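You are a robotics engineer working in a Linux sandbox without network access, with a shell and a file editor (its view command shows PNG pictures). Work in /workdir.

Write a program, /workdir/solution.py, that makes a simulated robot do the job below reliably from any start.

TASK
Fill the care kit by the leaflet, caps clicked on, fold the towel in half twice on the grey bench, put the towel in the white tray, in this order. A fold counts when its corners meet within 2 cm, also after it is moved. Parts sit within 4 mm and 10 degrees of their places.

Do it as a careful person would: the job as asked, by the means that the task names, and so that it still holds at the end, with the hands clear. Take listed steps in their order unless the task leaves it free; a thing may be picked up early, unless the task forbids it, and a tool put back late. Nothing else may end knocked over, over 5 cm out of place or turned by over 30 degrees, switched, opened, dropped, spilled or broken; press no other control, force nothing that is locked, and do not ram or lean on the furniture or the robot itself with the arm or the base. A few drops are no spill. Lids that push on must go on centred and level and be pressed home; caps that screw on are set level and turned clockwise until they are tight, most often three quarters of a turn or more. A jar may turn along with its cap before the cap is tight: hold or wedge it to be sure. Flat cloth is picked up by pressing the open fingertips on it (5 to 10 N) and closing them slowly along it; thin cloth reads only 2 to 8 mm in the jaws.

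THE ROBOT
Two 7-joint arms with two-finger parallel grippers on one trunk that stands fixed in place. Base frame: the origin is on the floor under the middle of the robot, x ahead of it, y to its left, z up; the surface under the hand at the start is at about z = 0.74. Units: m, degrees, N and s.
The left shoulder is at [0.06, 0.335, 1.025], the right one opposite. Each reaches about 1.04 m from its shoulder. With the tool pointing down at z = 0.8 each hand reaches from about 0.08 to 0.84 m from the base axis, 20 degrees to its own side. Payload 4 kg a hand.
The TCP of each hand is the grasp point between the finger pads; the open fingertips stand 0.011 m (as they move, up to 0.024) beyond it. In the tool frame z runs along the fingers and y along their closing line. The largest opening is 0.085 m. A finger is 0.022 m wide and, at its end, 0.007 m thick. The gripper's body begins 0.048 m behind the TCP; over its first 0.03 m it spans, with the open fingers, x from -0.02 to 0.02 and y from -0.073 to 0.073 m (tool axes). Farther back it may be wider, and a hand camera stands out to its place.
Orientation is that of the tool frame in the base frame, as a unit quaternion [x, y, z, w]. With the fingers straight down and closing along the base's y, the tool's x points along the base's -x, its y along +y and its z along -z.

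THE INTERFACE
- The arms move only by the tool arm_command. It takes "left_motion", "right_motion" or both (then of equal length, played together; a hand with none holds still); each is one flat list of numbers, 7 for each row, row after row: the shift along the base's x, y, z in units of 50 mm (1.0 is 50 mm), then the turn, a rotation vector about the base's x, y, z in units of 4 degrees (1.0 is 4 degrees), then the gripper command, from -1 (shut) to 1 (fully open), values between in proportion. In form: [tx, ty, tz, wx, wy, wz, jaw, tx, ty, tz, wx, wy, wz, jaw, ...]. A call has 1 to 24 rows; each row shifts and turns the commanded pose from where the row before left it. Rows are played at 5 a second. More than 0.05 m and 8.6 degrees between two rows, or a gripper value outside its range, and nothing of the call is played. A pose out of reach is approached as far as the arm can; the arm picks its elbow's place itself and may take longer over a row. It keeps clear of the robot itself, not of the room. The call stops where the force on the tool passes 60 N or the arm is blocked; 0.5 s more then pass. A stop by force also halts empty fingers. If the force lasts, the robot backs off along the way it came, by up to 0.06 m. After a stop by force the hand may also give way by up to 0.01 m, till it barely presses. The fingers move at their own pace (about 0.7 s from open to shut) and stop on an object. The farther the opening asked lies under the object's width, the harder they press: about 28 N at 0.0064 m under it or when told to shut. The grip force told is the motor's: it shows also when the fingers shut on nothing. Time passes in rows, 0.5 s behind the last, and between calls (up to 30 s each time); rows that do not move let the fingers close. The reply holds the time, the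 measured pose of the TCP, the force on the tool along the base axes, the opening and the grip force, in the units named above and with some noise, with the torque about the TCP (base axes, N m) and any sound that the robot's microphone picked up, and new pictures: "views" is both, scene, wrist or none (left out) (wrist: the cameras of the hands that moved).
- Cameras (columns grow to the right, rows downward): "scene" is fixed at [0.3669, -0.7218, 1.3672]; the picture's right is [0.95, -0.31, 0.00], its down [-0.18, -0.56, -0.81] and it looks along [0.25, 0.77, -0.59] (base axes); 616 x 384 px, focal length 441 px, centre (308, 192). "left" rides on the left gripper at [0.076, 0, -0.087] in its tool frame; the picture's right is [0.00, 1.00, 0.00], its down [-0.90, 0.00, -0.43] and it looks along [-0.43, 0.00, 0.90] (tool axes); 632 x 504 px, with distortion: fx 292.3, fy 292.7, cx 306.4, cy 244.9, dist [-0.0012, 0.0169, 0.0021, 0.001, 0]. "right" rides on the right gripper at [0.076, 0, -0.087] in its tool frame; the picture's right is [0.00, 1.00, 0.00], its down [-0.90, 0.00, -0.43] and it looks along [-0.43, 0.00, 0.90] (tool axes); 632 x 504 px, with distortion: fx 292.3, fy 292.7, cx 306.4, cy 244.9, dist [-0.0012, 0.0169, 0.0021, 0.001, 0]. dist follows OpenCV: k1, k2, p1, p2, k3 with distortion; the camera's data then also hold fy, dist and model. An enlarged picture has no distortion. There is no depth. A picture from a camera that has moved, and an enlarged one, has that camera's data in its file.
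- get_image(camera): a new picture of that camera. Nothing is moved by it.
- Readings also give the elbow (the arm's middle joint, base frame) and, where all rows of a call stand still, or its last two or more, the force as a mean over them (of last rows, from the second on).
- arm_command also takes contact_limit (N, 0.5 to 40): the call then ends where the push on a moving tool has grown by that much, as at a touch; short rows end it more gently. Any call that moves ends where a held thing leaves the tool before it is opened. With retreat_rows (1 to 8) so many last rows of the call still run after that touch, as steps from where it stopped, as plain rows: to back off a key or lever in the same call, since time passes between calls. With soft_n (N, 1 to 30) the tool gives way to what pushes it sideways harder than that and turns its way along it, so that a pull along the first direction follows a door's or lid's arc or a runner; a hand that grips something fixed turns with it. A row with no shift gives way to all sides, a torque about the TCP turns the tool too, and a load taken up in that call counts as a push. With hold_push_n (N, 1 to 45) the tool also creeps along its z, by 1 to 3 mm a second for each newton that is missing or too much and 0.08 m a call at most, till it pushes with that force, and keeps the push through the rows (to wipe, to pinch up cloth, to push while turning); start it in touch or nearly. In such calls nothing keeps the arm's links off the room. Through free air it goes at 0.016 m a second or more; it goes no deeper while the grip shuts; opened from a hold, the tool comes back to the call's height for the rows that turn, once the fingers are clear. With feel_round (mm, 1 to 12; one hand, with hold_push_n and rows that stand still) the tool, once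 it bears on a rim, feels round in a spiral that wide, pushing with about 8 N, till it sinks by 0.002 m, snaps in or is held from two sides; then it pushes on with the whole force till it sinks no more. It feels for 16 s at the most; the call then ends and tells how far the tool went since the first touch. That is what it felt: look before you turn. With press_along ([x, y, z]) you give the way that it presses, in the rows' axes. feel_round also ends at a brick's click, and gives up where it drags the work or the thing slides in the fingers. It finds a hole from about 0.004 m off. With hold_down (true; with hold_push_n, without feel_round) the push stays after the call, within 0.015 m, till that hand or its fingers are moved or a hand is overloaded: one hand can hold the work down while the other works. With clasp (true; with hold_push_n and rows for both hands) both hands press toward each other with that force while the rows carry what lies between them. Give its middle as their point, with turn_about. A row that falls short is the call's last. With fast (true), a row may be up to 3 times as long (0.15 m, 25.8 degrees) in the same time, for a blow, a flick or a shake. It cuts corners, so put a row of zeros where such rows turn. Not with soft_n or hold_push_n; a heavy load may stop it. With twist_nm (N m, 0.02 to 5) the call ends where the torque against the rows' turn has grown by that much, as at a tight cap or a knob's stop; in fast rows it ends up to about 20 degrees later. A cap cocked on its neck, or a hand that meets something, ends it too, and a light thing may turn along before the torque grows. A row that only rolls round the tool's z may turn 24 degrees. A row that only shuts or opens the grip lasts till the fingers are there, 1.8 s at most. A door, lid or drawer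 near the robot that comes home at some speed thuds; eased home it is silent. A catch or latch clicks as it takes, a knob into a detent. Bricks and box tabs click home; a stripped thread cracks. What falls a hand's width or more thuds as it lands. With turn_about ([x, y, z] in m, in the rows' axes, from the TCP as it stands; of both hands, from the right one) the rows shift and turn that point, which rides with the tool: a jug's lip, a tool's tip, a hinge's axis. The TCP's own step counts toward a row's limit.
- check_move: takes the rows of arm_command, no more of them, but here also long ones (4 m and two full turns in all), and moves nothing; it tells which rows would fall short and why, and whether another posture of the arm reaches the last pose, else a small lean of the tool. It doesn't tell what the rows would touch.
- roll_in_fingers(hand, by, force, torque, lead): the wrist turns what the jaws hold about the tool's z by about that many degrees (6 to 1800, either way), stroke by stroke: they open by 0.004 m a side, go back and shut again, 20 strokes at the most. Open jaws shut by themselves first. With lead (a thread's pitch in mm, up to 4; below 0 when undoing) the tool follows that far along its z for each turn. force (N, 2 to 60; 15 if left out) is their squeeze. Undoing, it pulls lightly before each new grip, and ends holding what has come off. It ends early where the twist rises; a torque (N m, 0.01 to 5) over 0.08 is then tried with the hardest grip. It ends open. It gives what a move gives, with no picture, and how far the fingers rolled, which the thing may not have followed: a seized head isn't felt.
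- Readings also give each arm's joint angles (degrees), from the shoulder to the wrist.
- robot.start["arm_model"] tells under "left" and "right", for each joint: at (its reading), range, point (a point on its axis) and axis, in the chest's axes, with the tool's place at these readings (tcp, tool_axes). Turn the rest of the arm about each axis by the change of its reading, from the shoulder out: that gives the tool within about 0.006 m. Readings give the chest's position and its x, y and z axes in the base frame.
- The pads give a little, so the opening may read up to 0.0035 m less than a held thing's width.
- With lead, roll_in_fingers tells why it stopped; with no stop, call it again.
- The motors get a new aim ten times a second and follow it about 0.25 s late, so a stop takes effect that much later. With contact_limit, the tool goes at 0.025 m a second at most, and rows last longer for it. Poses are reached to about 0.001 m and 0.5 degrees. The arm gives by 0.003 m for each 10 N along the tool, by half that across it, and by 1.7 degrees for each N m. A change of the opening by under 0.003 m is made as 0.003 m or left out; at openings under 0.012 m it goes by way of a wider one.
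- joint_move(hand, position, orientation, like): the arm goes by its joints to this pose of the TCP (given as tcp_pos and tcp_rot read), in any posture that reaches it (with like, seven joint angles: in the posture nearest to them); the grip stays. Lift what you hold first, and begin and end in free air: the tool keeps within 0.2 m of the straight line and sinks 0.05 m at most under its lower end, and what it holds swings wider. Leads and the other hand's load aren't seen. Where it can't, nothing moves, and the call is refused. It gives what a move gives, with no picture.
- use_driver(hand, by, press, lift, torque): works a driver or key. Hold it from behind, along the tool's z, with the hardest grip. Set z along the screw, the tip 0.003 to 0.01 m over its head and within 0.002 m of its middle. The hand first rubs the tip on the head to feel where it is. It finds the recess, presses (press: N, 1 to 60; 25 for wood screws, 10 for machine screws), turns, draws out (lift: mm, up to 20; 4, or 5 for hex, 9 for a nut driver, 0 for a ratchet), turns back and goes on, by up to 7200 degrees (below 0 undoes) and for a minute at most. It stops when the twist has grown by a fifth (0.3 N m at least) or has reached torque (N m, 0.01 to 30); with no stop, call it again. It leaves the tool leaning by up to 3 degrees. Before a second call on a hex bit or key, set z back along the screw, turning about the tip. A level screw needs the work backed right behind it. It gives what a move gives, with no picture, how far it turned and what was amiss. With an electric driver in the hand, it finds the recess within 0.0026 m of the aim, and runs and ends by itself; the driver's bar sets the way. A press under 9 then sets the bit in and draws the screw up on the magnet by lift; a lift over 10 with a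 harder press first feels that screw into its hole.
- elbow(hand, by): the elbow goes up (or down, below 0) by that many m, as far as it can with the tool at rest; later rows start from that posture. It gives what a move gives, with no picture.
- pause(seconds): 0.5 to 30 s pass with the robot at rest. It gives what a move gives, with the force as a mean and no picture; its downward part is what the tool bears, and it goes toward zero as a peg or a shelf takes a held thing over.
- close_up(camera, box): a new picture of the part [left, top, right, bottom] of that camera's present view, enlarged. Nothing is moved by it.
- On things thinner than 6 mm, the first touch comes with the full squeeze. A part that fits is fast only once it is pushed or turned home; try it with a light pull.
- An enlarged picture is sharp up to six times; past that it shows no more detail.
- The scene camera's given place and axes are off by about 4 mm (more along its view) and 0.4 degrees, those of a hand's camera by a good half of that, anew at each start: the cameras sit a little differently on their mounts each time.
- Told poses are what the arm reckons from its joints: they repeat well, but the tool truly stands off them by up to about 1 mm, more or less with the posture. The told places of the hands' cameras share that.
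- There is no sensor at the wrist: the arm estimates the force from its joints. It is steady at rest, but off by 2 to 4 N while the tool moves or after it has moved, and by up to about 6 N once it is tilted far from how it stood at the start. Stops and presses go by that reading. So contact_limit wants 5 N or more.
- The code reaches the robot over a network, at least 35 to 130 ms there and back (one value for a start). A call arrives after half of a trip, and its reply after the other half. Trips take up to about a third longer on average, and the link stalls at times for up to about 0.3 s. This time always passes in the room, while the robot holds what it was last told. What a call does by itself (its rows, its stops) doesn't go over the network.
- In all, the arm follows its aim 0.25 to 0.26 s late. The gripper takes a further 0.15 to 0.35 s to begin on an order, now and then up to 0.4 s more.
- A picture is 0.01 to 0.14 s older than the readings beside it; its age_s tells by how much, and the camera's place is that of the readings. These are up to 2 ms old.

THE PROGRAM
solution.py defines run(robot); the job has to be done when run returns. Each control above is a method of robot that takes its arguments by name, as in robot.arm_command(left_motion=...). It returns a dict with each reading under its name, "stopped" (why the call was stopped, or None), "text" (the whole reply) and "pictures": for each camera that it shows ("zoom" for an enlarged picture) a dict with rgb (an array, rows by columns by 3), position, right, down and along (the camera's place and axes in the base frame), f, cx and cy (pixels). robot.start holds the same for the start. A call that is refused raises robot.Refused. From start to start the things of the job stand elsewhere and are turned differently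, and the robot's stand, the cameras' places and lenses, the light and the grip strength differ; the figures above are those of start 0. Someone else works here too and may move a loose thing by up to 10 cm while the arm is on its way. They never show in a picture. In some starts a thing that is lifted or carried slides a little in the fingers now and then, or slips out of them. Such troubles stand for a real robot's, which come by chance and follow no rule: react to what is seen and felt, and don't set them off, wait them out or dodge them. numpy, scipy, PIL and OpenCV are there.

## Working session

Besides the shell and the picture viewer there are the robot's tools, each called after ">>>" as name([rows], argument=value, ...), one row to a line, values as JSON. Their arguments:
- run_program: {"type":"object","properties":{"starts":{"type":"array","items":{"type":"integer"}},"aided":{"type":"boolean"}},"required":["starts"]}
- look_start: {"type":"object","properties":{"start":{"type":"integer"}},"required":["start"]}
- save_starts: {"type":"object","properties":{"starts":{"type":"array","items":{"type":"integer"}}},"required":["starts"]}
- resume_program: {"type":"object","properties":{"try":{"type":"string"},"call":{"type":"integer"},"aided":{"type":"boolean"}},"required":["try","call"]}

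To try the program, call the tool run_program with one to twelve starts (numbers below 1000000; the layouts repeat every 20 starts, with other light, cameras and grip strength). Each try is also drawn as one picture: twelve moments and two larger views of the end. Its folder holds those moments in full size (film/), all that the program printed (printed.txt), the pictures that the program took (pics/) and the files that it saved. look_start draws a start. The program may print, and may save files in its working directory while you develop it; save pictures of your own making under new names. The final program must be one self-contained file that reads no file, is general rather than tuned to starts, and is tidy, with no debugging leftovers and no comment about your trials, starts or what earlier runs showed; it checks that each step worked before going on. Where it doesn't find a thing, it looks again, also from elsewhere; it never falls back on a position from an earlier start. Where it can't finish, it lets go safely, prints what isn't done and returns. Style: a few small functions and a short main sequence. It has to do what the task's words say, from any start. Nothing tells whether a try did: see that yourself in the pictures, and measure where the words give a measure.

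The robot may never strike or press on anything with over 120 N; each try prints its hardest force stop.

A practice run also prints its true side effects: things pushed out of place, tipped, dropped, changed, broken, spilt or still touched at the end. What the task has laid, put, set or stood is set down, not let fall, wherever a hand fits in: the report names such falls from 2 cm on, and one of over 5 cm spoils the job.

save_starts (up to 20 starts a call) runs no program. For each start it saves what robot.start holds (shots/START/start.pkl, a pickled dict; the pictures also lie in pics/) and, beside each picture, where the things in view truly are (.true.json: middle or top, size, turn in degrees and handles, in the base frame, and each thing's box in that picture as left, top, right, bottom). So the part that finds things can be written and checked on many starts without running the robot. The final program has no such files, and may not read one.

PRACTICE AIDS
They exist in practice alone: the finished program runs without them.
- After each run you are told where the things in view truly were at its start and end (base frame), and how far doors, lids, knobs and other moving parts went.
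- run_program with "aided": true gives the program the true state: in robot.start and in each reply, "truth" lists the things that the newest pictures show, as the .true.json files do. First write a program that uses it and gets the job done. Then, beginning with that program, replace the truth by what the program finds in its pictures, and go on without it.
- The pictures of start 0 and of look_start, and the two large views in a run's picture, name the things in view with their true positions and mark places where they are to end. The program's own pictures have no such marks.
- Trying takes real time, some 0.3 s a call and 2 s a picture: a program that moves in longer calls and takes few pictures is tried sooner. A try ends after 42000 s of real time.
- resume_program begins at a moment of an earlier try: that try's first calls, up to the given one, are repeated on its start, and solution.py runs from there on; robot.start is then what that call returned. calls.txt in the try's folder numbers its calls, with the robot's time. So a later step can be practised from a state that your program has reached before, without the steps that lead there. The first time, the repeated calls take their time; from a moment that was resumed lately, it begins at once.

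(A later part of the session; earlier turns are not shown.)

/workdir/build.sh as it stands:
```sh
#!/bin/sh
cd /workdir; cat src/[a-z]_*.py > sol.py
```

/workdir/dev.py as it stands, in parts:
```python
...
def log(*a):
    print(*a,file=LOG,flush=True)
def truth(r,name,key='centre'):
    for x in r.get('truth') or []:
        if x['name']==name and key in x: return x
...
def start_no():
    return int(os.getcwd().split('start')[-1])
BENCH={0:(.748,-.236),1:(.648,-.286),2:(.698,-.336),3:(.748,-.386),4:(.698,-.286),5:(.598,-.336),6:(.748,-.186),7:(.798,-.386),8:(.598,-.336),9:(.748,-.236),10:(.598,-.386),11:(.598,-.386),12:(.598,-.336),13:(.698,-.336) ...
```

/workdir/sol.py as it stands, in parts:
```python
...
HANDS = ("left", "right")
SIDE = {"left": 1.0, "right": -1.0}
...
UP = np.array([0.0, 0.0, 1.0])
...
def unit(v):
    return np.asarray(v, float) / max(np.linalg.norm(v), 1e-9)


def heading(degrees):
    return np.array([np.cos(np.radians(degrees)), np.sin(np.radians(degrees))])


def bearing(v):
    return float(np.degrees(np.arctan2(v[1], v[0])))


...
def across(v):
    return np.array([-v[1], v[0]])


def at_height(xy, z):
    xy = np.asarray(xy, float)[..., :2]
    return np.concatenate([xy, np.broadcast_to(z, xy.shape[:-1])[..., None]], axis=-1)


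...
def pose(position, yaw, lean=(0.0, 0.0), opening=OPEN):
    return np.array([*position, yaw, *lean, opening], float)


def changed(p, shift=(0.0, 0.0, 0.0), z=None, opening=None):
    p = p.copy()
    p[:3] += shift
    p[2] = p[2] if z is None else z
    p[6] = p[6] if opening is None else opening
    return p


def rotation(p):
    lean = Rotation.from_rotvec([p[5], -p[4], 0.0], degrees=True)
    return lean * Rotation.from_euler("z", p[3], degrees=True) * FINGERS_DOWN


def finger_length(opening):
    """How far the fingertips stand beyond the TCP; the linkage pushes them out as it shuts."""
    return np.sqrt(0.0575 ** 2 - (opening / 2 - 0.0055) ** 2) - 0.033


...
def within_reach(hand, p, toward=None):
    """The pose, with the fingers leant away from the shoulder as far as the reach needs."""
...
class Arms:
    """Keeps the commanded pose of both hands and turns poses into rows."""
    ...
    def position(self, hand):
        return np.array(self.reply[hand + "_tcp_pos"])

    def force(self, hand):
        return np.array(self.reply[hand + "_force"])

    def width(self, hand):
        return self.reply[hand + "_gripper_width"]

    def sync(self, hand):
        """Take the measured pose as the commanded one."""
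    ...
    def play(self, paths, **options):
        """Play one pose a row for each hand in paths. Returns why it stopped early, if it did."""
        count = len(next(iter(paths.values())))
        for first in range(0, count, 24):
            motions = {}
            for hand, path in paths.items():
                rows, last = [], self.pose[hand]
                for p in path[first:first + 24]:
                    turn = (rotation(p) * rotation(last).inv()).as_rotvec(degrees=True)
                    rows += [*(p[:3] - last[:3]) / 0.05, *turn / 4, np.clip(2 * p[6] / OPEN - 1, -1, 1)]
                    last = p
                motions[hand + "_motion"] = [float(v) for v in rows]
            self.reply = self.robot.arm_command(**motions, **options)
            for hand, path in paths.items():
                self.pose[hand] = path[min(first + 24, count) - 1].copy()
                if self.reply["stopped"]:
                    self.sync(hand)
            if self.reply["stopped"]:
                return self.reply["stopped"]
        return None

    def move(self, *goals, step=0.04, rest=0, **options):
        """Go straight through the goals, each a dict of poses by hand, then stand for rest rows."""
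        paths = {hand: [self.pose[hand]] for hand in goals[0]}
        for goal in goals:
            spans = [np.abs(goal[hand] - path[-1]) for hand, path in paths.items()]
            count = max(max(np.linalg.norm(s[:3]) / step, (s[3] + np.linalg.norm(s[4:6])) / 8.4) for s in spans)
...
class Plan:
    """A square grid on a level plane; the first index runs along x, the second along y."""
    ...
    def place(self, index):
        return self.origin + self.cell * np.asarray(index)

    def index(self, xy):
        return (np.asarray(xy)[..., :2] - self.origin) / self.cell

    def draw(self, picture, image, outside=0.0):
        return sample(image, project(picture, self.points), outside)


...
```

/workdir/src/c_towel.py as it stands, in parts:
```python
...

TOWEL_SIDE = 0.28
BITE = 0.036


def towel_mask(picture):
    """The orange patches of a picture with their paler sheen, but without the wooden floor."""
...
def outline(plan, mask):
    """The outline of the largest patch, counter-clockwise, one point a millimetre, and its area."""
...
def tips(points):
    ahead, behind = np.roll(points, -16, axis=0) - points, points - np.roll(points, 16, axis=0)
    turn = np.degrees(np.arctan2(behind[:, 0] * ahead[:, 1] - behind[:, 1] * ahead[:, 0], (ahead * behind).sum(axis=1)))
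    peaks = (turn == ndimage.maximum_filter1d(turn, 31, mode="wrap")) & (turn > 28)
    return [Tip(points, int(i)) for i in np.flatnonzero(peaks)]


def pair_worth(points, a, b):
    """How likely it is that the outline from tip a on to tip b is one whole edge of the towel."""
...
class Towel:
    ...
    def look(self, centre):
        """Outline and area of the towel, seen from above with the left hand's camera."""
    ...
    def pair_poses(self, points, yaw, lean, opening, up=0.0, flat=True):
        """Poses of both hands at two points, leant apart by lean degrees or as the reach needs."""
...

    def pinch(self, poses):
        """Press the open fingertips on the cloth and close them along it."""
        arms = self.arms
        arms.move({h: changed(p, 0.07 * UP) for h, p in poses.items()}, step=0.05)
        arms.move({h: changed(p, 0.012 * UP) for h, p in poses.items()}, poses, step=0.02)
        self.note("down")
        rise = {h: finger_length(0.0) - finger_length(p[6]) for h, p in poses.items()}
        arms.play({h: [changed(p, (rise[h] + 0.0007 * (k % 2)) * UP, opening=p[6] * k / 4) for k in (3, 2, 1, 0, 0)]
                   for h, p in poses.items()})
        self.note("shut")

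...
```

View /workdir/viz/a.png

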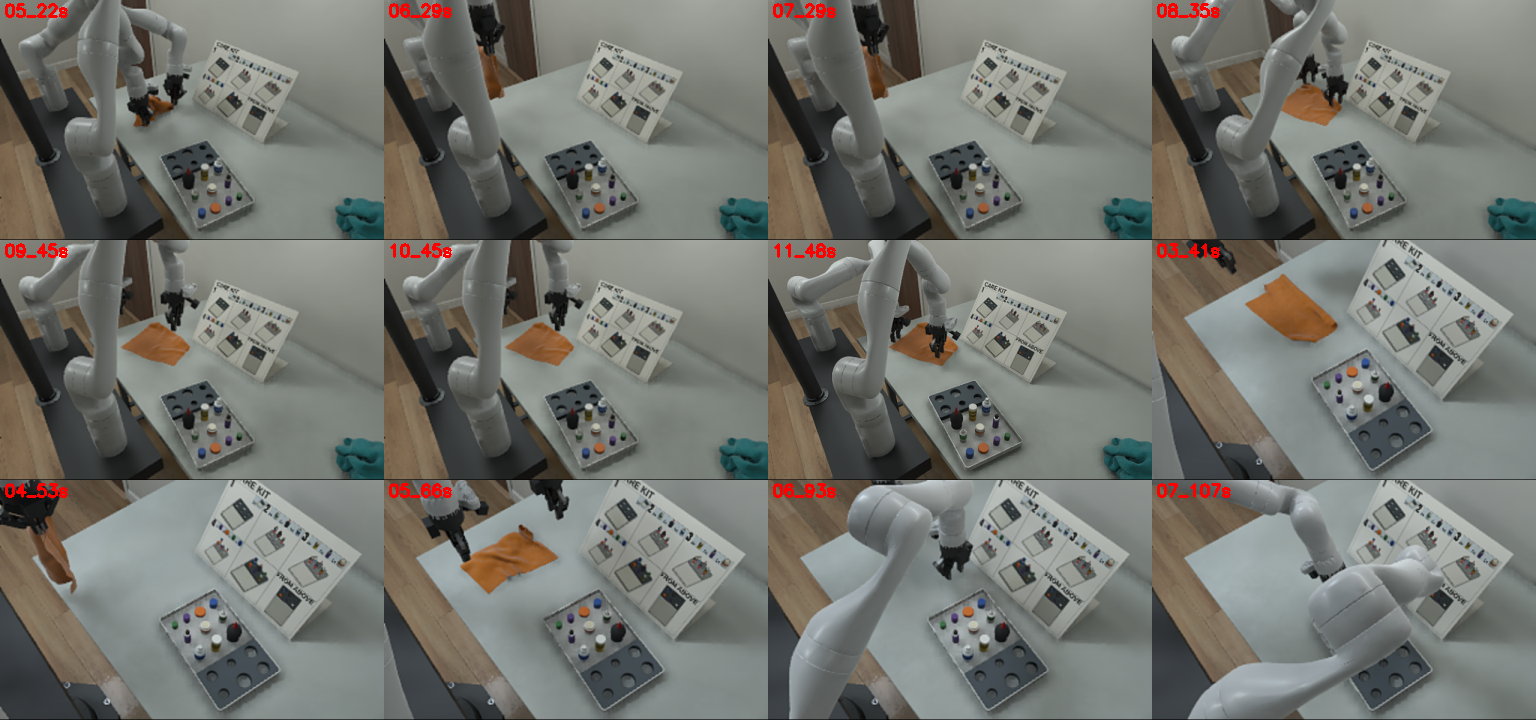

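```bash
cd /workdir
python3 - <<'E'
s=open('src/a_base.py').read()
s=s.replace('''                self.pose[hand] = path[min(first + 24, count) - 1].copy()
                if self.reply["stopped"]:
                    self.sync(hand)
            if self.reply["stopped"]:
                return self.reply["stopped"]
        return None
''','''                self.pose[hand] = path[min(first + 24, count) - 1].copy()
            why = self.reply["stopped"] or ("fell short" if any(self.astray(hand) for hand in paths) else None)
            if why:
                for hand in paths:
                    self.sync(hand)
                return why
        return None

    def astray(self, hand):
        turn = Rotation.from_quat(self.reply[hand + "_tcp_rot"]) * rotation(self.pose[hand]).inv()
        return np.linalg.norm(self.position(hand) - self.pose[hand][:3]) > 0.012 or turn.magnitude() > np.radians(6)
''')
open('src/a_base.py','w').write(s)
s=open('src/c_towel.py').read()
s=s.replace('TOWEL_SIDE = 0.28','TOWEL_SIDE = 0.30').replace('BITE = 0.036','BITE = 0.036\nINSET = 0.017')
a=s.index('    def pinch(self'); 
s=s[:a]+'''    def pinch(self, poses, layers=1):
        """Press the open fingertips on the cloth and close them along it."""
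        arms = self.arms
        arms.move({h: changed(p, 0.07 * UP) for h, p in poses.items()}, step=0.05, rest=2)
        free = {h: arms.force(h)[2] for h in poses}
        poses = {h: changed(p, (0.001 * layers - 0.0025) * UP) for h, p in poses.items()}
        arms.move({h: changed(p, 0.012 * UP) for h, p in poses.items()}, poses, step=0.02, rest=2)
        self.note("down")
        for h, p in poses.items():
            p[2] += np.clip((arms.force(h)[2] - free[h] - 8) * 0.0003, -0.003, 0.006)
        rise = {h: finger_length(0.0) - finger_length(p[6]) for h, p in poses.items()}
        paths = {h: [changed(p, rise[h] * UP * min(1, (4 - k) / 3), opening=p[6] * k / 4) for k in self.steps] for h, p in poses.items()}
        if self.wiggle:
            for path in paths.values():
                for p in path[::2]:
                    p[3] += 1.0
        arms.play(paths)
        self.note("shut")

    def note(self, tag):
        pass

    def take_pair(self, a, b):
        """Pinch two points, one with each hand. Returns the yaw that has the hands side by side."""
        angle = (bearing(b - a) + 20) % 180 - 20
        points = dict(zip(HANDS, sorted((a, b), key=lambda p: -p @ heading(angle))))
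        turned = 180.0 if angle <= 115 else 0.0
        lean = np.clip((0.22 - np.linalg.norm(b - a)) * 160, 0, 18)
        poses = self.pair_poses(points, angle + turned, lean, BITE)
        high = {h: changed(p, 0.18 * UP + 0.03 * SIDE[h] * at_height(heading(angle), 0.0)) for h, p in poses.items()}
        self.arms.move({h: within_reach(h, p) for h, p in high.items()}, step=0.05)
        self.pinch(poses)
        return 90.0 + turned

    def tip_places(self):
        poses = self.arms.pose
        return {h: (p[:3] + finger_length(0.0) * rotation(p).apply(UP))[:2] for h, p in poses.items()}

    def side_by_side(self, x, up, span, yaw):
        points = {h: np.array([x, self.spot[1] + SIDE[h] * span / 2]) for h in HANDS}
        return self.pair_poses(points, yaw, np.clip((0.22 - span) * 160, 0, 18), 0.0, up, flat=False)

    def glide(self, *goals, speed=0.025):
        """Move through the goals with a gentle start and stop, so that the towel does not swing."""
        hands = list(goals[0])
        nodes = np.array([[self.arms.pose[h] for h in hands]] + [[goal[h] for h in hands] for goal in goals])
        spans = np.abs(np.diff(nodes, axis=0))
        cost = np.maximum(np.linalg.norm(spans[..., :3], axis=-1) / speed,
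                          (spans[..., 3] + np.linalg.norm(spans[..., 4:6], axis=-1)) / 8).max(axis=1)
        run = np.r_[0, np.cumsum(cost + 1e-6)]
        pace = np.convolve(np.ones(int(np.ceil(run[-1]))), np.ones(4) / 4)
        reached = np.cumsum(pace) / pace.sum() * run[-1]
        return self.arms.play({h: [np.array([np.interp(r, run, column) for column in nodes[:, k].T]) for r in reached]
                               for k, h in enumerate(hands)})

    def lift_taut(self, a, b):
        arms = self.arms
        yaw = self.take_pair(a, b)
        span = np.linalg.norm(b - a) - 0.01
        near = self.spot[0] - 0.17
        self.glide({h: changed(p, 0.05 * UP) for h, p in arms.pose.items()}, self.side_by_side(near, 0.32, span, yaw), speed=0.04)
        self.note("lifted")
        if min(arms.width(h) for h in HANDS) < 0.001:
            self.glide(self.side_by_side(near + 0.3, 0.02, span, yaw))
            self.let_go(HANDS, [0.015, 0.0])
            return None, yaw
        arms.move(self.side_by_side(near, 0.32, 0.36, yaw), step=0.005, contact_limit=5)
        self.note("taut")
        ends = self.tip_places()
        span = np.linalg.norm(ends["left"] - ends["right"]) - 0.004
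        print("span", round(span, 3))
        return span, yaw

    def seen_corner(self, hand, near, inward):
        """The corner of the towel on the bench near a point, as that hand's camera sees it."""
        picture = self.arms.picture(hand)
        plan = Plan(near, 0.16, 0.001, self.z + 0.004)
        points, _ = outline(plan, plan.draw(picture, towel_mask(picture)))
        found = [t for t in tips(points) if t.inward @ inward > 0.7 and np.linalg.norm(t.place - near) < 0.1]
        print("   corner", hand, [(t.place.round(3).tolist(), round(t.angle), round(float(t.quality), 2)) for t in found])
        return min(found, key=lambda t: t.place @ inward, default=None)

    def spread_pass(self, a, b, fold):
        """Lift the towel by two points, pull it taut between them and lay it out away from the robot."""
        arms = self.arms
        span, yaw = self.lift_taut(a, b)
        if span is None:
            return False
        near = self.spot[0] - 0.17
        hang = TOWEL_SIDE - INSET - BITE / 2
        if not fold:
            self.glide(self.side_by_side(near + 0.30, 0.06, span, yaw), self.side_by_side(near + 0.32, 0.012, span, yaw))
            self.note("laid")
            self.let_go(HANDS, [0.015, 0.0])
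            return False
        self.glide(self.side_by_side(near, hang + 0.015, span, yaw), self.side_by_side(near + 0.12, hang - 0.045, span, yaw),
                   self.side_by_side(near + 0.27, hang - 0.16, span, yaw))
        self.note("half")
        inward = {h: unit([1, -SIDE[h]]) for h in HANDS}
        ends = {h: self.seen_corner(h, np.array([near + 0.08, self.spot[1] + SIDE[h] * TOWEL_SIDE / 2]), inward[h]).place for h in HANDS}
        for back, up in ((0.045, 0.06), (0.0, 0.012)):
            along = unit(ends["left"] - ends["right"])
            middle = (ends["left"] + ends["right"]) / 2 - across(along) * (INSET + BITE / 2 + back)
            points = {h: middle + SIDE[h] * along * span / 2 for h in HANDS}
            self.glide(self.pair_poses(points, yaw + bearing(along) - 90, 0, 0.0, up, flat=False), speed=0.02)
            self.note("back")
            if back:
                ends = {h: self.seen_corner(h, ends[h], inward[h]).place for h in HANDS}
        self.let_go(HANDS, 0.015 * across(along))
        self.note("folded")
        return True

    def let_go(self, hands, onward):
        arms = self.arms
        arms.move({h: changed(arms.pose[h], at_height(onward, 0.003), opening=0.045) for h in hands}, rest=2)
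        arms.move({h: changed(arms.pose[h], at_height(onward, 0.03)) for h in hands},
                  {h: changed(arms.pose[h], at_height(onward, 0.1)) for h in hands}, step=0.025)

    def spread(self, centre):
        for _ in range(5):
            points, area = self.look(centre)
            self.note(f"look area {area:.4f}")
            found = tips(points)
            print([(t.place.round(3).tolist(), round(t.angle), round(float(t.quality), 2)) for t in found])
            a, b = max(((a, b) for a in found for b in found if a is not b), key=lambda ab: pair_worth(points, *ab))
            body_ahead = -20 < bearing(a.place - b.place) < 160
            fold = body_ahead and min(a.quality, b.quality) > 0.2 and np.linalg.norm(a.place - b.place) > TOWEL_SIDE - 0.03
            print("pair", a.place.round(3), b.place.round(3), round(pair_worth(points, a, b), 2), body_ahead, fold)
            if self.spread_pass(a.place + 1.414 * INSET * a.inward, b.place + 1.414 * INSET * b.inward, fold):
                return True
            centre = self.spot
        return None
'''
open('src/c_towel.py','w').write(s)
E
./build.sh
cat >> dev.py <<'E'
def install(sol):
    sol.print=log
    if hasattr(sol,'Towel'): sol.Towel.note=note
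    play=sol.Arms.play
    def p(self,paths,**o):
        why=play(self,paths,**o)
        if why and 'as was asked' not in why:
            log('!!',why,{h:np.round(v[-1],3).tolist() for h,v in paths.items()}); log('!!',[l for l in self.reply['text'].split('\n') if not any(k in l for k in('chest','torque','elbow:','grip','tcp_rot'))])
        return why
    sol.Arms.play=p
E
cat > solution.py <<'E'
import sys; sys.path.insert(0,'/workdir')
import sol, dev
from sol import *
dev.install(sol)
def run(robot):
    arms=Arms(robot); s=dev.start_no()
    bx,by=dev.BENCH[s%20]
    tw=Towel(arms,0.74,[bx-0.396+0.215,by+0.42])
    tw.steps,tw.wiggle={1:((3,2,1,0,0),True),4:((2,0),False),8:((0,),False),15:((3,2,1,0,0),True),18:((2,0),False),2:((3,2,1,0,0),True)}[s%20]
    if not tw.spread(dev.truth(robot.start,'towel')['centre'][:2]): return
    pts,area=tw.look(tw.spot); tw.note('after1')
    dev.log([(t.place.round(3).tolist(), round(t.angle), round(float(t.quality), 2)) for t in tips(pts)])
E
```

```text
(no output)
```

>>> run_program(starts=[1,2,4,8,15,18], aided=true)

```text
start 1: the program ran to its end; ended at 61 s after 28 calls; force stops 0; side effects: none; picture: runs/010_start1/film.png
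truly, at the start (base frame, m): white tray middle [0.536, -0.372, 0.751], turned 1.0 degrees; lens mist bottle middle [0.596, -0.367, 0.781], turned 1.0 degrees; black dust blower middle [0.482, -0.37, 0.79], turned 1.0 degrees; anti-fog dropper middle [0.477, -0.431, 0.774], turned 1.0 degrees; seal grease pot middle [0.537, -0.43, 0.761], turned 1.0 degrees; purple lens brush middle [0.597, -0.429, 0.773], turned 1.0 degrees; yellow swab tube middle [0.543, -0.368, 0.775], turned 1.0 degrees; blue mist cap middle [0.471, -0.487, 0.756], turned 0.0 degrees; green dropper cap middle [0.605, -0.485, 0.754], turned 0.0 degrees; orange grease lid middle [0.518, -0.486, 0.749], turned 0.0 degrees; purple brush cap middle [0.565, -0.486, 0.757], turned 0.0 degrees; towel middle [0.494, 0.056, 0.768], its own corners [[0.596, 0.022, 0.742], [0.56, 0.118, 0.741], [0.413, 0.06, 0.742], [0.461, -0.016, 0.741]], 29% lying open; grey bench top [0.648, -0.286, 0.74], turned 90.0 degrees; white tray top [0.536, -0.427, 0.744], turned 1.0 degrees; care kit leaflet middle [0.771, -0.203, 0.873], turned -91.0 degrees
truly, at the end (base frame, m): white tray middle [0.536, -0.372, 0.751], turned 1.0 degrees; lens mist bottle middle [0.596, -0.367, 0.781], turned 1.0 degrees; black dust blower middle [0.482, -0.37, 0.79], turned 1.0 degrees; anti-fog dropper middle [0.477, -0.431, 0.774], turned 1.0 degrees; seal grease pot middle [0.537, -0.43, 0.761], turned 1.0 degrees; purple lens brush middle [0.597, -0.429, 0.773], turned 1.0 degrees; yellow swab tube middle [0.543, -0.368, 0.775], turned 1.0 degrees; blue mist cap middle [0.471, -0.487, 0.756], turned 0.0 degrees; green dropper cap middle [0.605, -0.485, 0.754], turned 0.0 degrees; orange grease lid middle [0.518, -0.486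, 0.749], turned 0.0 degrees; purple brush cap middle [0.565, -0.486, 0.757], turned 0.0 degrees; towel middle [0.427, 0.148, 0.744], its own corners [[0.343, 0.294, 0.741], [0.361, 0.286, 0.748], [0.377, 0.015, 0.757], [0.366, 0.01, 0.746]], 49% lying open; grey bench top [0.648, -0.286, 0.74], turned 90.0 degrees; white tray top [0.536, -0.427, 0.744], turned 1.0 degrees; care kit leaflet middle [0.771, -0.203, 0.873], turned -91.0 degrees

start 2: the program ran to its end; ended at 138 s after 51 calls; force stops 0; side effects: none; picture: runs/010_start2/film.png
truly, at the start (base frame, m): white tray middle [0.555, -0.325, 0.751], turned 172.0 degrees; lens mist bottle middle [0.495, -0.321, 0.781], turned 172.0 degrees; black dust blower middle [0.608, -0.335, 0.79], turned 172.0 degrees; anti-fog dropper middle [0.622, -0.276, 0.774], turned 172.0 degrees; seal grease pot middle [0.563, -0.268, 0.761], turned 172.0 degrees; purple lens brush middle [0.503, -0.26, 0.773], turned 172.0 degrees; yellow swab tube middle [0.547, -0.328, 0.775], turned 172.0 degrees; blue mist cap middle [0.635, -0.221, 0.756], turned 172.0 degrees; green dropper cap middle [0.503, -0.203, 0.754], turned 172.0 degrees; orange grease lid middle [0.589, -0.215, 0.749], turned 172.0 degrees; purple brush cap middle [0.542, -0.209, 0.757], turned 172.0 degrees; towel middle [0.534, 0.06, 0.769], its own corners [[0.62, -0.006, 0.744], [0.615, 0.103, 0.741], [0.46, 0.092, 0.742], [0.479, 0.002, 0.741]], 28% lying open; grey bench top [0.698, -0.336, 0.74], turned 90.0 degrees; white tray top [0.562, -0.271, 0.744], turned 172.0 degrees; care kit leaflet middle [0.823, -0.236, 0.873], turned -90.0 degrees
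truly, at the end (base frame, m): white tray middle [0.555, -0.325, 0.751], turned 172.0 degrees; lens mist bottle middle [0.495, -0.321, 0.781], turned 172.0 degrees; black dust blower middle [0.608, -0.335, 0.79], turned 172.0 degrees; anti-fog dropper middle [0.622, -0.276, 0.774], turned 172.0 degrees; seal grease pot middle [0.563, -0.268, 0.761], turned 172.0 degrees; purple lens brush middle [0.503, -0.26, 0.773], turned 172.0 degrees; yellow swab tube middle [0.547, -0.328, 0.775], turned 172.0 degrees; blue mist cap middle [0.635, -0.221, 0.756], turned 172.0 degrees; green dropper cap middle [0.503, -0.203, 0.754], turned 172.0 degrees; orange grease lid middle [0.589, -0.215, 0.749], turned 172.0 degrees; purple brush cap middle [0.542, -0.209, 0.757], turned 172.0 degrees; towel middle [0.562, 0.085, 0.742], its own corners [[0.412, -0.062, 0.741], [0.417, 0.224, 0.741], [0.705, 0.235, 0.741], [0.694, -0.061, 0.741]], 97% lying open; grey bench top [0.698, -0.336, 0.74], turned 90.0 degrees; white tray top [0.562, -0.271, 0.744], turned 172.0 degrees; care kit leaflet middle [0.823, -0.236, 0.873], turned -90.0 degrees

start 4: the program ran to its end; ended at 77 s after 28 calls; force stops 0; side effects: none; picture: runs/010_start4/film.png
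truly, at the start (base frame, m): white tray middle [0.471, -0.333, 0.751], turned -21.0 degrees; lens mist bottle middle [0.529, -0.351, 0.781], turned -21.0 degrees; black dust blower middle [0.421, -0.312, 0.79], turned -21.0 degrees; anti-fog dropper middle [0.394, -0.365, 0.774], turned -21.0 degrees; seal grease pot middle [0.45, -0.387, 0.761], turned -21.0 degrees; purple lens brush middle [0.506, -0.409, 0.773], turned -21.0 degrees; yellow swab tube middle [0.479, -0.332, 0.775], turned -21.0 degrees; blue mist cap middle [0.369, -0.415, 0.756], turned -21.0 degrees; green dropper cap middle [0.494, -0.464, 0.754], turned -21.0 degrees; orange grease lid middle [0.412, -0.432, 0.749], turned -21.0 degrees; purple brush cap middle [0.456, -0.449, 0.757], turned -21.0 degrees; towel middle [0.496, 0.055, 0.766], its own corners [[0.594, 0.018, 0.742], [0.575, 0.106, 0.741], [0.416, 0.062, 0.742], [0.464, -0.017, 0.741]], 29% lying open; grey bench top [0.698, -0.286, 0.74], turned 90.0 degrees; white tray top [0.451, -0.384, 0.744], turned -21.0 degrees
truly, at the end (base frame, m): white tray middle [0.471, -0.333, 0.751], turned -21.0 degrees; lens mist bottle middle [0.529, -0.351, 0.781], turned -21.0 degrees; black dust blower middle [0.421, -0.312, 0.79], turned -21.0 degrees; anti-fog dropper middle [0.394, -0.365, 0.774], turned -21.0 degrees; seal grease pot middle [0.45, -0.387, 0.761], turned -21.0 degrees; purple lens brush middle [0.506, -0.409, 0.773], turned -21.0 degrees; yellow swab tube middle [0.479, -0.332, 0.775], turned -21.0 degrees; blue mist cap middle [0.369, -0.415, 0.756], turned -21.0 degrees; green dropper cap middle [0.494, -0.464, 0.754], turned -21.0 degrees; orange grease lid middle [0.412, -0.432, 0.749], turned -21.0 degrees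; purple brush cap middle [0.456, -0.449, 0.757], turned -21.0 degrees; towel middle [0.47, 0.152, 0.744], its own corners [[0.378, 0.293, 0.742], [0.408, 0.299, 0.741], [0.421, 0.003, 0.744], [0.417, 0.008, 0.741]], 49% lying open; grey bench top [0.698, -0.286, 0.74], turned 90.0 degrees; white tray top [0.451, -0.384, 0.744], turned -21.0 degrees; care kit leaflet middle [0.824, -0.148, 0.873], turned -85.0 degrees

start 8: the program ran to its end; ended at 68 s after 28 calls; force stops 0; side effects: none; picture: runs/010_start8/film.png
truly, at the start (base frame, m): white tray middle [0.346, -0.428, 0.751], turned -10.0 degrees; lens mist bottle middle [0.406, -0.434, 0.781], turned -10.0 degrees; black dust blower middle [0.293, -0.417, 0.79], turned -10.0 degrees; anti-fog dropper middle [0.277, -0.475, 0.774], turned -10.0 degrees; seal grease pot middle [0.336, -0.485, 0.761], turned -10.0 degrees; purple lens brush middle [0.395, -0.495, 0.773], turned -10.0 degrees; yellow swab tube middle [0.353, -0.425, 0.775], turned -10.0 degrees; blue mist cap middle [0.261, -0.529, 0.756], turned -10.0 degrees; green dropper cap middle [0.393, -0.552, 0.754], turned -10.0 degrees; orange grease lid middle [0.308, -0.537, 0.749], turned -10.0 degrees; purple brush cap middle [0.354, -0.545, 0.757], turned -10.0 degrees; towel middle [0.402, 0.022, 0.769], its own corners [[0.505, -0.005, 0.744], [0.477, 0.084, 0.741], [0.321, 0.021, 0.742], [0.375, -0.054, 0.741]], 29% lying open; grey bench top [0.598, -0.336, 0.74], turned 90.0 degrees; white tray top [0.336, -0.482, 0.744], turned -10.0 degrees; care kit leaflet middle [0.722, -0.206, 0.873], turned -85.0 degrees
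truly, at the end (base frame, m): white tray middle [0.346, -0.428, 0.751], turned -10.0 degrees; lens mist bottle middle [0.406, -0.434, 0.781], turned -10.0 degrees; black dust blower middle [0.293, -0.417, 0.79], turned -10.0 degrees; anti-fog dropper middle [0.277, -0.475, 0.774], turned -10.0 degrees; seal grease pot middle [0.336, -0.485, 0.761], turned -10.0 degrees; purple lens brush middle [0.395, -0.495, 0.773], turned -10.0 degrees; yellow swab tube middle [0.353, -0.425, 0.775], turned -10.0 degrees; blue mist cap middle [0.261, -0.529, 0.756], turned -10.0 degrees; green dropper cap middle [0.393, -0.552, 0.754], turned -10.0 degrees; orange grease lid middle [0.308, -0.537, 0.749], turned -10.0 degrees; purple brush cap middle [0.354, -0.545, 0.757], turned -10.0 degrees; towel middle [0.371, 0.085, 0.744], its own corners [[0.301, 0.234, 0.742], [0.307, 0.235, 0.745], [0.306, -0.061, 0.743], [0.308, -0.052, 0.741]], 49% lying open; grey bench top [0.598, -0.336, 0.74], turned 90.0 degrees; white tray top [0.336, -0.482, 0.744], turned -10.0 degrees; care kit leaflet middle [0.722, -0.206, 0.873], turned -85.0 degrees

start 15: the program ran to its end; ended at 110 s after 48 calls; force stops 0; side effects: none; picture: runs/010_start15/film.png
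truly, at the start (base frame, m): white tray middle [0.511, -0.341, 0.751], turned -175.0 degrees; lens mist bottle middle [0.452, -0.35, 0.781], turned -175.0 degrees; black dust blower middle [0.565, -0.338, 0.79], turned -175.0 degrees; anti-fog dropper middle [0.566, -0.278, 0.774], turned -175.0 degrees; seal grease pot middle [0.506, -0.283, 0.761], turned -175.0 degrees; purple lens brush middle [0.447, -0.288, 0.773], turned -175.0 degrees; yellow swab tube middle [0.504, -0.345, 0.775], turned -175.0 degrees; blue mist cap middle [0.568, -0.222, 0.756], turned -175.0 degrees; green dropper cap middle [0.434, -0.233, 0.754], turned -175.0 degrees; orange grease lid middle [0.521, -0.226, 0.749], turned -175.0 degrees; purple brush cap middle [0.474, -0.229, 0.757], turned -175.0 degrees; towel middle [0.483, 0.056, 0.769], its own corners [[0.567, -0.013, 0.741], [0.558, 0.096, 0.741], [0.41, 0.082, 0.742], [0.431, 0.009, 0.741]], 29% lying open; grey bench top [0.648, -0.336, 0.74], turned 90.0 degrees; white tray top [0.507, -0.286, 0.744], turned -175.0 degrees; care kit leaflet middle [0.773, -0.239, 0.873], turned -85.0 degrees
truly, at the end (base frame, m): white tray middle [0.511, -0.341, 0.751], turned -175.0 degrees; lens mist bottle middle [0.452, -0.35, 0.781], turned -175.0 degrees; black dust blower middle [0.565, -0.338, 0.79], turned -175.0 degrees; anti-fog dropper middle [0.566, -0.278, 0.774], turned -175.0 degrees; seal grease pot middle [0.506, -0.283, 0.761], turned -175.0 degrees; purple lens brush middle [0.447, -0.288, 0.773], turned -175.0 degrees; yellow swab tube middle [0.504, -0.345, 0.775], turned -175.0 degrees; blue mist cap middle [0.568, -0.222, 0.756], turned -175.0 degrees; green dropper cap middle [0.434, -0.233, 0.754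], turned -175.0 degrees; orange grease lid middle [0.521, -0.226, 0.749], turned -175.0 degrees; purple brush cap middle [0.474, -0.229, 0.757], turned -175.0 degrees; towel middle [0.445, 0.088, 0.744], its own corners [[0.406, 0.235, 0.773], [0.393, 0.234, 0.75], [0.355, -0.05, 0.741], [0.382, -0.036, 0.758]], 52% lying open; grey bench top [0.648, -0.336, 0.74], turned 90.0 degrees; white tray top [0.507, -0.286, 0.744], turned -175.0 degrees; care kit leaflet middle [0.773, -0.239, 0.873], turned -85.0 degrees

start 18: the program ran to its end; ended at 101 s after 38 calls; force stops 0; side effects: none; picture: runs/010_start18/film.png
truly, at the start (base frame, m): white tray middle [0.531, -0.253, 0.751], turned -8.0 degrees; lens mist bottle middle [0.591, -0.258, 0.781], turned -8.0 degrees; black dust blower middle [0.478, -0.243, 0.79], turned -8.0 degrees; anti-fog dropper middle [0.463, -0.301, 0.774], turned -8.0 degrees; seal grease pot middle [0.523, -0.31, 0.761], turned -8.0 degrees; purple lens brush middle [0.582, -0.319, 0.773], turned -8.0 degrees; yellow swab tube middle [0.539, -0.25, 0.775], turned -8.0 degrees; blue mist cap middle [0.449, -0.356, 0.756], turned -8.0 degrees; green dropper cap middle [0.582, -0.376, 0.754], turned -8.0 degrees; orange grease lid middle [0.495, -0.363, 0.749], turned -8.0 degrees; purple brush cap middle [0.542, -0.37, 0.757], turned -8.0 degrees; towel middle [0.437, 0.196, 0.77], its own corners [[0.532, 0.142, 0.745], [0.509, 0.238, 0.741], [0.358, 0.21, 0.742], [0.391, 0.128, 0.741]], 29% lying open; grey bench top [0.648, -0.186, 0.74], turned 90.0 degrees; white tray top [0.523, -0.307, 0.744], turned -8.0 degrees; care kit leaflet middle [0.773, -0.064, 0.873], turned -88.0 degrees; teal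 t-shirt middle [0.658, -0.706, 0.772], its own corners (two of the hem, then the upper outer ends) [[0.643, -0.62, 0.742], [0.661, -0.697, 0.741], [0.559, -0.754, 0.741], [0.732, -0.649, 0.741]], the middle of its top edge [0.63, -0.796, 0.742], 21% lying open
truly, at the end (base frame, m): white tray middle [0.531, -0.253, 0.751], turned -8.0 degrees; lens mist bottle middle [0.591, -0.258, 0.781], turned -8.0 degrees; black dust blower middle [0.478, -0.243, 0.79], turned -8.0 degrees; anti-fog dropper middle [0.463, -0.301, 0.774], turned -8.0 degrees; seal grease pot middle [0.523, -0.31, 0.761], turned -8.0 degrees; purple lens brush middle [0.582, -0.319, 0.773], turned -8.0 degrees; yellow swab tube middle [0.539, -0.25, 0.775], turned -8.0 degrees; blue mist cap middle [0.449, -0.356, 0.756], turned -8.0 degrees; green dropper cap middle [0.582, -0.376, 0.754], turned -8.0 degrees; orange grease lid middle [0.495, -0.363, 0.749], turned -8.0 degrees; purple brush cap middle [0.542, -0.37, 0.757], turned -8.0 degrees; towel middle [0.422, 0.205, 0.743], its own corners [[0.386, 0.361, 0.766], [0.407, 0.342, 0.741], [0.311, 0.089, 0.75], [0.344, 0.081, 0.756]], 54% lying open; grey bench top [0.648, -0.186, 0.74], turned 90.0 degrees; white tray top [0.523, -0.307, 0.744], turned -8.0 degrees; care kit leaflet middle [0.773, -0.064, 0.873], turned -88.0 degrees
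```

```bash
cd /workdir; for s in 1 2 4 8 15 18; do echo == $s; grep -A1 -E "^(!!|half|back|folded|after1)" runs/010_start$s/log.txt | grep -v '^--' | cut -c1-420 | sed 's/F\[[^]]*\]//g; s/stop=None//'; grep -E "^(span|pair|   corner)" runs/010_start$s/log.txt; grep -E "^(down|shut)" runs/010_start$s/log.txt | sed 's/stop=None//; s/ \[0\.[0-9]*, -*0\.[0-9]*,//g'; done
```

```text
== 1
half       t49.9 real233  |l [0.567, 0.266, 0.868]  w2.4 |r [0.567, 0.0, 0.868]  w2.7
      [[363, 290, 1], [566, 273, 116], [567, 3, 118], [365, 9, 6]] 0.7 0.864
back       t52.8 real253  |l [0.444, 0.28, 0.824]  w2.4 |r [0.438, 0.014, 0.824]  w2.7
      [[358, 292, 1], [444, 286, 71], [438, 16, 74], [370, 9, 6]] 0.52 0.82
back       t54.9 real270  |l [0.394, 0.284, 0.776]  w2.4 |r [0.4, 0.018, 0.776]  w2.7
      [[345, 297, 1], [393, 290, 23], [400, 20, 26], [371, 11, 6]] 0.5 0.772
folded     t58.3 real283  |l [0.363, 0.284, 0.879]  w45.2 |r [0.37, 0.017, 0.879]  w45.6
      [[343, 294, 1], [361, 286, 8], [377, 15, 17], [366, 10, 6]] 0.49 0.758
!! fell short {'left': [0.467, 0.073, 1.092, 270.0, 0.0, 9.0, 0.085], 'right': [0.467, -0.25, 1.02, 225.0, 0.0, 0.0, 0.085]}
!! ['t: 61.0', 'left_tcp_pos: [0.4585, 0.0931, 1.0721]', 'left_force: [0.0, -0.7, -0.8]', 'left_joint angles: [175.4, -47.3, 91.3, 72.6, 51.2, 108.5, -161.1]', 'left hand out of reach, approached as far as the arm can: row 7 (row 7: joint 1 at its end (1 is at the shoulder); short by 0.03 m and 1.0 degrees)', 'right_tcp_pos: [0.4664, -0.2509, 1.0197]', 'right_force: [-1.4, -0.8, -1.0]', 'right_joint angles: [5.8, 16.
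after1     t61.0 real289  |l [0.458, 0.093, 1.072]  w85.2 |r [0.466, -0.251, 1.02]  w85.2
      [[343, 294, 1], [361, 286, 8], [377, 15, 17], [366, 10, 6]] 0.49 0.758
pair [ 0.415 -0.028] [0.628 0.036] 0.78 False False
span 0.252
pair [0.394 0.195] [ 0.503 -0.079] 3.42 True True
span 0.266
   corner left [([0.364, 0.29], 83, 0.76)]
   corner right [([0.359, 0.008], 81, 0.77)]
   corner left [([0.358, 0.292], 82, 0.83)]
   corner right [([0.366, 0.008], 85, 0.9), ([0.434, -0.032], 56, 0.0)]
down       t13.5 real27  |l 0.764] F[-2.5, 0.2, 5.5] w36.0 |r 0.765] F[-0.4, -1.7, 5.3] w36.0
shut       t15.6 real44  |l 0.766] F[1.8, -1.6, 5.9] w2.4 |r 0.767] F[-0.3, -0.8, 5.9] w7.1
down       t38.3 real163  |l 0.764] F[-1.0, -1.3, 7.2] w36.7 |r 0.764] F[-0.4, -0.9, 4.1] w36.4
shut       t40.4 real177  |l 0.766] F[-0.7, -0.6, 7.9] w2.4 |r 0.766] F[0.7, -1.2, 5.4] w2.7
== 2
pair [0.411 0.073] [ 0.65  -0.005] 0.8 False False
span 0.286
pair [0.472 0.128] [ 0.64  -0.081] 1.52 True False
span 0.259
pair [ 0.688 -0.057] [0.728 0.236] 3.07 False False
span 0.266
pair [ 0.408 -0.027] [ 0.697 -0.056] 2.83 False False
span 0.259
pair [ 0.698 -0.063] [0.704 0.236] 2.59 False False
span 0.271
down       t15.3 real29  |l 0.765] F[-0.9, -1.0, 3.1] w36.0 |r 0.765] F[-1.7, -1.9, 5.2] w36.0
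shut       t17.3 real45  |l 0.766] F[-1.5, -2.6, 5.6] w4.8 |r 0.766] F[-0.9, -2.1, 5.6] w5.6
down       t43.8 real184  |l 0.764] F[-1.1, -1.3, 11.1] w36.0 |r 0.765] F[-0.4, -2.1, 6.9] w36.7
shut       t45.5 real194  |l 0.766] F[-0.1, -1.0, 8.0] w2.7 |r 0.769] F[-2.4, -3.2, 10.8] w2.7
down       t71.6 real280  |l 0.764] F[-1.0, -0.5, 7.0] w36.7 |r 0.764] F[-1.1, -0.4, 3.9] w35.5
shut       t73.2 real288  |l 0.765] F[0.2, -1.9, 7.5] w3.2 |r 0.766] F[-1.2, -1.8, 5.2] w4.1
down       t96.7 real365  |l 0.764] F[0.4, -0.6, 4.0] w36.0 |r 0.764] F[-1.8, -0.4, 5.8] w36.7
shut       t99.1 real376  |l 0.765] F[0.0, 1.8, 6.3] w2.4 |r 0.766] F[-1.5, 0.0, 5.1] w2.4
down       t122.2 real450  |l 0.764] F[1.6, 0.7, 6.7] w36.0 |r 0.764] F[-0.9, -1.6, 2.4] w36.4
shut       t124.4 real461  |l 0.765] F[0.3, -0.2, 8.9] w2.7 |r 0.766] F[1.0, -1.1, 4.7] w3.2
== 4
!! fell short {'left': [0.697, 0.255, 0.879, 270.0, -0.0, -0.0, 0.045], 'right': [0.697, 0.013, 0.879, 270.0, 0.0, 0.0, 0.045]}
!! ['t: 39.4', 'left_tcp_pos: [0.6978, 0.2554, 0.8797]', 'left_force: [0.8, 0.1, -0.9]', 'left_joint angles: [23.5, 58.3, 45.9, 52.9, -37.4, 80.9, -78.3]', 'right_tcp_pos: [0.6946, 0.0111, 0.8664]', 'right_force: [-1.6, 0.2, 0.8]', 'right_joint angles: [28.4, 77.3, 1.5, 1.9, -1.0, 100.6, 61.9]', 'right hand out of reach, approached as far as the arm can: row 5 (row 5: joint 4 at its end (1 is at the shoulder); short 
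look area 0.0630 t43.1 real222  |l [0.517, 0.073, 1.092]  w85.0 |r [0.501, -0.249, 1.02]  w85.0
half       t65.5 real319  |l [0.617, 0.268, 0.869]  w2.7 |r [0.617, 0.002, 0.869]  w2.3
      [[409, 291, 11], [613, 281, 99], [617, -17, 107], [410, 10, 17]] 0.73 0.859
back       t68.5 real337  |l [0.476, 0.282, 0.824]  w2.7 |r [0.482, 0.017, 0.824]  w2.3
      [[401, 293, 8], [473, 296, 53], [481, -2, 63], [417, 10, 16]] 0.52 0.814
back       t70.6 real350  |l [0.43, 0.284, 0.776]  w2.7 |r [0.447, 0.019, 0.775]  w2.3
      [[387, 293, 8], [427, 297, 4], [448, 0, 14], [420, 9, 13]] 0.5 0.766
folded     t74.6 real359  |l [0.401, 0.282, 0.879]  w44.9 |r [0.418, 0.017, 0.879]  w45.2
      [[378, 293, 2], [408, 299, 1], [421, 3, 4], [417, 8, 1]] 0.49 0.758
after1     t77.4 real364  |l [0.516, 0.074, 1.092]  w84.6 |r [0.5, -0.25, 1.019]  w85.0
      [[378, 293, 2], [408, 299, 1], [421, 3, 4], [417, 8, 1]] 0.49 0.758
pair [ 0.419 -0.028] [0.632 0.03 ] 0.87 False False
span 0.242
pair [0.441 0.213] [ 0.542 -0.064] 3.45 True True
span 0.264
   corner left [([0.396, 0.29], 71, 0.29)]
   corner right [([0.401, 0.005], 70, 0.32)]
   corner left [([0.396, 0.293], 77, 0.63)]
   corner right [([0.413, 0.005], 84, 0.75)]
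down       t13.7 real29  |l 0.763] F[0.5, 0.7, 1.9] w35.9 |r 0.765] F[-0.4, 1.4, 6.0] w36.7
shut       t24.2 real109  |l 0.764] F[0.7, 1.7, 4.5] w9.4 |r 0.767] F[-1.2, 0.2, 8.4] w5.5
down       t49.5 real232  |l 0.764] F[0.3, -0.1, 3.4] w35.9 |r 0.764] F[-1.6, 1.6, 6.1] w35.9
shut       t55.9 real267  |l 0.765] F[1.0, 0.5, 5.9] w2.7 |r 0.766] F[-2.0, 1.3, 7.3] w2.7
== 8
half       t54.3 real241  |l [0.517, 0.217, 0.869]  w2.7 |r [0.517, -0.05, 0.868]  w2.4
      [[306, 232, 3], [516, 233, 110], [517, -67, 107], [307, -52, 3]] 0.73 0.862
back       t57.5 real261  |l [0.388, 0.22, 0.824]  w2.7 |r [0.381, -0.046, 0.824]  w2.4
      [[305, 233, 3], [388, 236, 66], [381, -63, 63], [308, -52, 3]] 0.52 0.818
back       t59.9 real277  |l [0.34, 0.222, 0.777]  w2.7 |r [0.339, -0.045, 0.776]  w2.4
      [[302, 234, 3], [340, 237, 19], [339, -62, 15], [308, -52, 3]] 0.49 0.771
folded     t63.5 real286  |l [0.311, 0.222, 0.879]  w45.1 |r [0.309, -0.045, 0.879]  w45.1
      [[301, 234, 2], [307, 235, 5], [306, -61, 3], [308, -52, 1]] 0.49 0.76
after1     t67.5 real293  |l [0.416, 0.145, 1.092]  w85.3 |r [0.416, -0.297, 1.02]  w83.2
      [[301, 234, 2], [307, 235, 5], [306, -61, 3], [308, -52, 1]] 0.49 0.76
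pair [ 0.33  -0.068] [0.535 0.014] 0.84 False False
span 0.248
pair [0.33  0.132] [ 0.463 -0.131] 3.45 True True
span 0.266
   corner left [([0.308, 0.234], 82, 0.8)]
   corner right [([0.302, -0.055], 82, 0.76)]
   corner left [([0.306, 0.234], 83, 0.87)]
   corner right [([0.304, -0.056], 85, 0.85)]
down       t13.9 real27  |l 0.764] F[-0.6, 0.3, 5.0] w36.5 |r 0.765] F[-0.5, -3.1, 9.0] w35.9
shut       t15.3 real37  |l 0.766] F[0.1, -1.6, 6.1] w4.9 |r 0.767] F[-0.1, -3.7, 8.3] w4.9
down       t43.6 real176  |l 0.764] F[-2.1, 2.3, 10.5] w35.9 |r 0.764] F[-0.4, -0.5, 5.1] w35.6
shut       t45.0 real183  |l 0.765] F[1.1, -2.5, 8.3] w2.7 |r 0.765] F[0.1, 0.3, 6.4] w2.4
== 15
half       t98.6 real438  |l [0.567, 0.216, 0.869]  w2.4 |r [0.567, -0.048, 0.87]  w2.4
      [[568, 225, 129], [395, 237, 10], [361, -47, 1], [567, -49, 121]] 0.71 0.869
back       t101.3 real454  |l [0.475, 0.22, 0.825]  w2.4 |r [0.449, -0.041, 0.825]  w2.4
      [[477, 229, 84], [396, 237, 10], [360, -48, 1], [449, -42, 77]] 0.57 0.824
back       t103.4 real467  |l [0.432, 0.224, 0.777]  w2.4 |r [0.403, -0.038, 0.777]  w2.4
      [[434, 233, 36], [395, 236, 10], [358, -49, 1], [403, -39, 29]] 0.52 0.776
folded     t106.8 real475  |l [0.402, 0.227, 0.88]  w44.9 |r [0.374, -0.035, 0.88]  w45.1
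      [[406, 235, 33], [393, 234, 10], [355, -50, 1], [382, -36, 18]] 0.52 0.773
after1     t109.5 real480  |l [0.468, 0.024, 1.093]  w84.8 |r [0.467, -0.296, 1.02]  w85.2
      [[406, 235, 33], [393, 234, 10], [355, -50, 1], [382, -36, 18]] 0.52 0.773
pair [ 0.386 -0.007] [ 0.594 -0.009] 1.26 False False
span 0.279
pair [0.408 0.164] [ 0.495 -0.115] 1.75 True False
span 0.263
pair [ 0.641 -0.064] [0.651 0.234] 2.9 False False
span 0.269
pair [0.394 0.243] [ 0.396 -0.047] 2.18 True True
span 0.262
   corner left [([0.397, 0.243], 93, 0.54)]
   corner right [([0.369, -0.048], 89, 0.94)]
   corner left [([0.399, 0.244], 93, 0.53)]
   corner right [([0.366, -0.051], 87, 0.95)]
down       t12.9 real24  |l 0.764] F[0.1, -0.5, 2.6] w36.4 |r 0.766] F[-0.8, -0.9, 5.6] w36.0
shut       t15.1 real39  |l 0.766] F[-0.7, -3.4, 3.9] w3.6 |r 0.767] F[-0.7, 2.0, 7.1] w4.8
down       t40.1 real166  |l 0.764] F[-1.0, -1.6, 6.0] w36.4 |r 0.764] F[0.1, -0.5, 6.9] w36.0
shut       t42.6 real181  |l 0.765] F[0.2, -0.9, 8.2] w2.4 |r 0.766] F[0.4, 1.2, 6.1] w2.4
down       t63.3 real264  |l 0.764] F[0.3, -1.7, 7.3] w36.4 |r 0.765] F[-0.9, -0.9, 6.8] w36.0
shut       t65.3 real278  |l 0.765] F[-1.1, -3.2, 4.7] w3.2 |r 0.767] F[-1.7, 0.9, 8.7] w2.9
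down       t87.0 real381  |l 0.764] F[1.5, -1.6, 3.6] w36.4 |r 0.764] F[-1.0, -1.1, 5.7] w36.4
shut       t89.1 real390  |l 0.765] F[0.4, -0.8, 6.8] w4.0 |r 0.766] F[1.8, 0.2, 6.3] w4.3
== 18
!! fell short {'left': [0.647, 0.362, 0.879, 270.0, -0.0, -0.0, 0.045], 'right': [0.647, 0.106, 0.879, 270.0, 0.0, 0.0, 0.045]}
!! ['t: 33.8', 'left_tcp_pos: [0.6479, 0.3619, 0.833]', 'left_force: [-0.9, 0.7, 0.0]', 'left_joint angles: [5.4, 49.5, 16.9, 71.6, -14.3, 61.1, -77.3]', 'right_tcp_pos: [0.6452, 0.1045, 0.8203]', 'right_force: [-0.9, -0.2, -1.1]', 'right_joint angles: [36.3, 81.1, -13.5, 2.2, 13.5, 96.5, 53.0]', 'right hand out of reach, approached as far as the arm can: row 3 (row 3: joint 4 at its end (1 is at the shoulder); short
look area 0.0627 t37.8 real184  |l [0.467, 0.173, 1.092]  w85.1 |r [0.467, -0.249, 1.02]  w85.1
!! fell short {'left': [0.647, 0.366, 0.879, 270.0, -0.0, -0.0, 0.045], 'right': [0.647, 0.102, 0.879, 270.0, 0.0, 0.0, 0.045]}
!! ['t: 64.6', 'left_tcp_pos: [0.6479, 0.366, 0.8562]', 'left_force: [-0.1, 1.6, -0.3]', 'left_joint angles: [9.0, 48.6, 25.0, 70.8, -20.1, 64.6, -72.9]', 'right_tcp_pos: [0.6463, 0.1002, 0.8324]', 'right_force: [-0.3, 0.8, 0.3]', 'right_joint angles: [36.2, 80.3, -8.3, 1.7, 8.4, 97.8, 53.3]', 'right hand out of reach, approached as far as the arm can: row 4 (row 4: joint 4 at its end (1 is at the shoulder); short by
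look area 0.0748 t68.5 real315  |l [0.467, 0.172, 1.091]  w85.1 |r [0.467, -0.25, 1.02]  w85.1
half       t90.3 real421  |l [0.567, 0.361, 0.869]  w2.6 |r [0.567, 0.105, 0.87]  w2.3
      [[557, 387, 122], [400, 356, 1], [364, 91, 11], [566, 103, 130]] 0.72 0.87
back       t93.1 real435  |l [0.484, 0.348, 0.824]  w2.6 |r [0.443, 0.096, 0.824]  w2.3
      [[478, 375, 78], [408, 353, 1], [348, 91, 11], [443, 93, 84]] 0.58 0.824
back       t95.4 real449  |l [0.415, 0.335, 0.776]  w2.6 |r [0.38, 0.081, 0.777]  w2.3
      [[408, 361, 30], [411, 343, 1], [316, 89, 11], [379, 79, 37]] 0.53 0.777
folded     t98.6 real457  |l [0.384, 0.339, 0.88]  w44.9 |r [0.351, 0.084, 0.88]  w45.2
      [[386, 361, 26], [407, 342, 1], [311, 89, 10], [344, 81, 16]] 0.54 0.766
after1     t101.0 real462  |l [0.467, 0.172, 1.092]  w85.1 |r [0.467, -0.252, 1.021]  w84.8
      [[386, 361, 26], [407, 342, 1], [311, 89, 10], [344, 81, 16]] 0.54 0.766
pair [0.349 0.121] [0.564 0.153] 0.92 False False
span 0.257
pair [0.406 0.313] [0.486 0.031] 1.56 True False
span 0.263
pair [0.39  0.396] [0.378 0.112] 2.72 True True
span 0.256
   corner left [([0.407, 0.377], 125, 0.04), ([0.374, 0.329], 148, 0.0)]
   corner right [([0.362, 0.092], 86, 0.86)]
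   corner left [([0.42, 0.373], 129, 0.02), ([0.379, 0.335], 140, 0.0)]
   corner right [([0.347, 0.091], 89, 0.96), ([0.43, 0.027], 4, 0.0)]
down       t13.3 real25  |l 0.764] F[0.9, 0.0, 0.6] w36.3 |r 0.766] F[-0.2, -1.9, 7.1] w37.0
shut       t19.1 real73  |l 0.766] F[1.3, 0.4, 5.3] w4.3 |r 0.768] F[-0.2, -0.4, 6.4] w4.0
down       t44.3 real195  |l 0.764] F[0.2, 0.9, 8.0] w36.3 |r 0.765] F[0.8, -0.6, 3.8] w36.3
shut       t51.0 real236  |l 0.766] F[0.3, 0.0, 8.8] w2.3 |r 0.766] F[0.3, -0.7, 6.0] w2.3
down       t74.5 real325  |l 0.764] F[-0.5, -0.5, 8.0] w36.0 |r 0.765] F[-0.4, -1.5, 6.6] w36.3
shut       t81.1 real371  |l 0.765] F[-0.2, 1.1, 9.9] w3.3 |r 0.766] F[-1.1, 0.1, 6.7] w2.3
```

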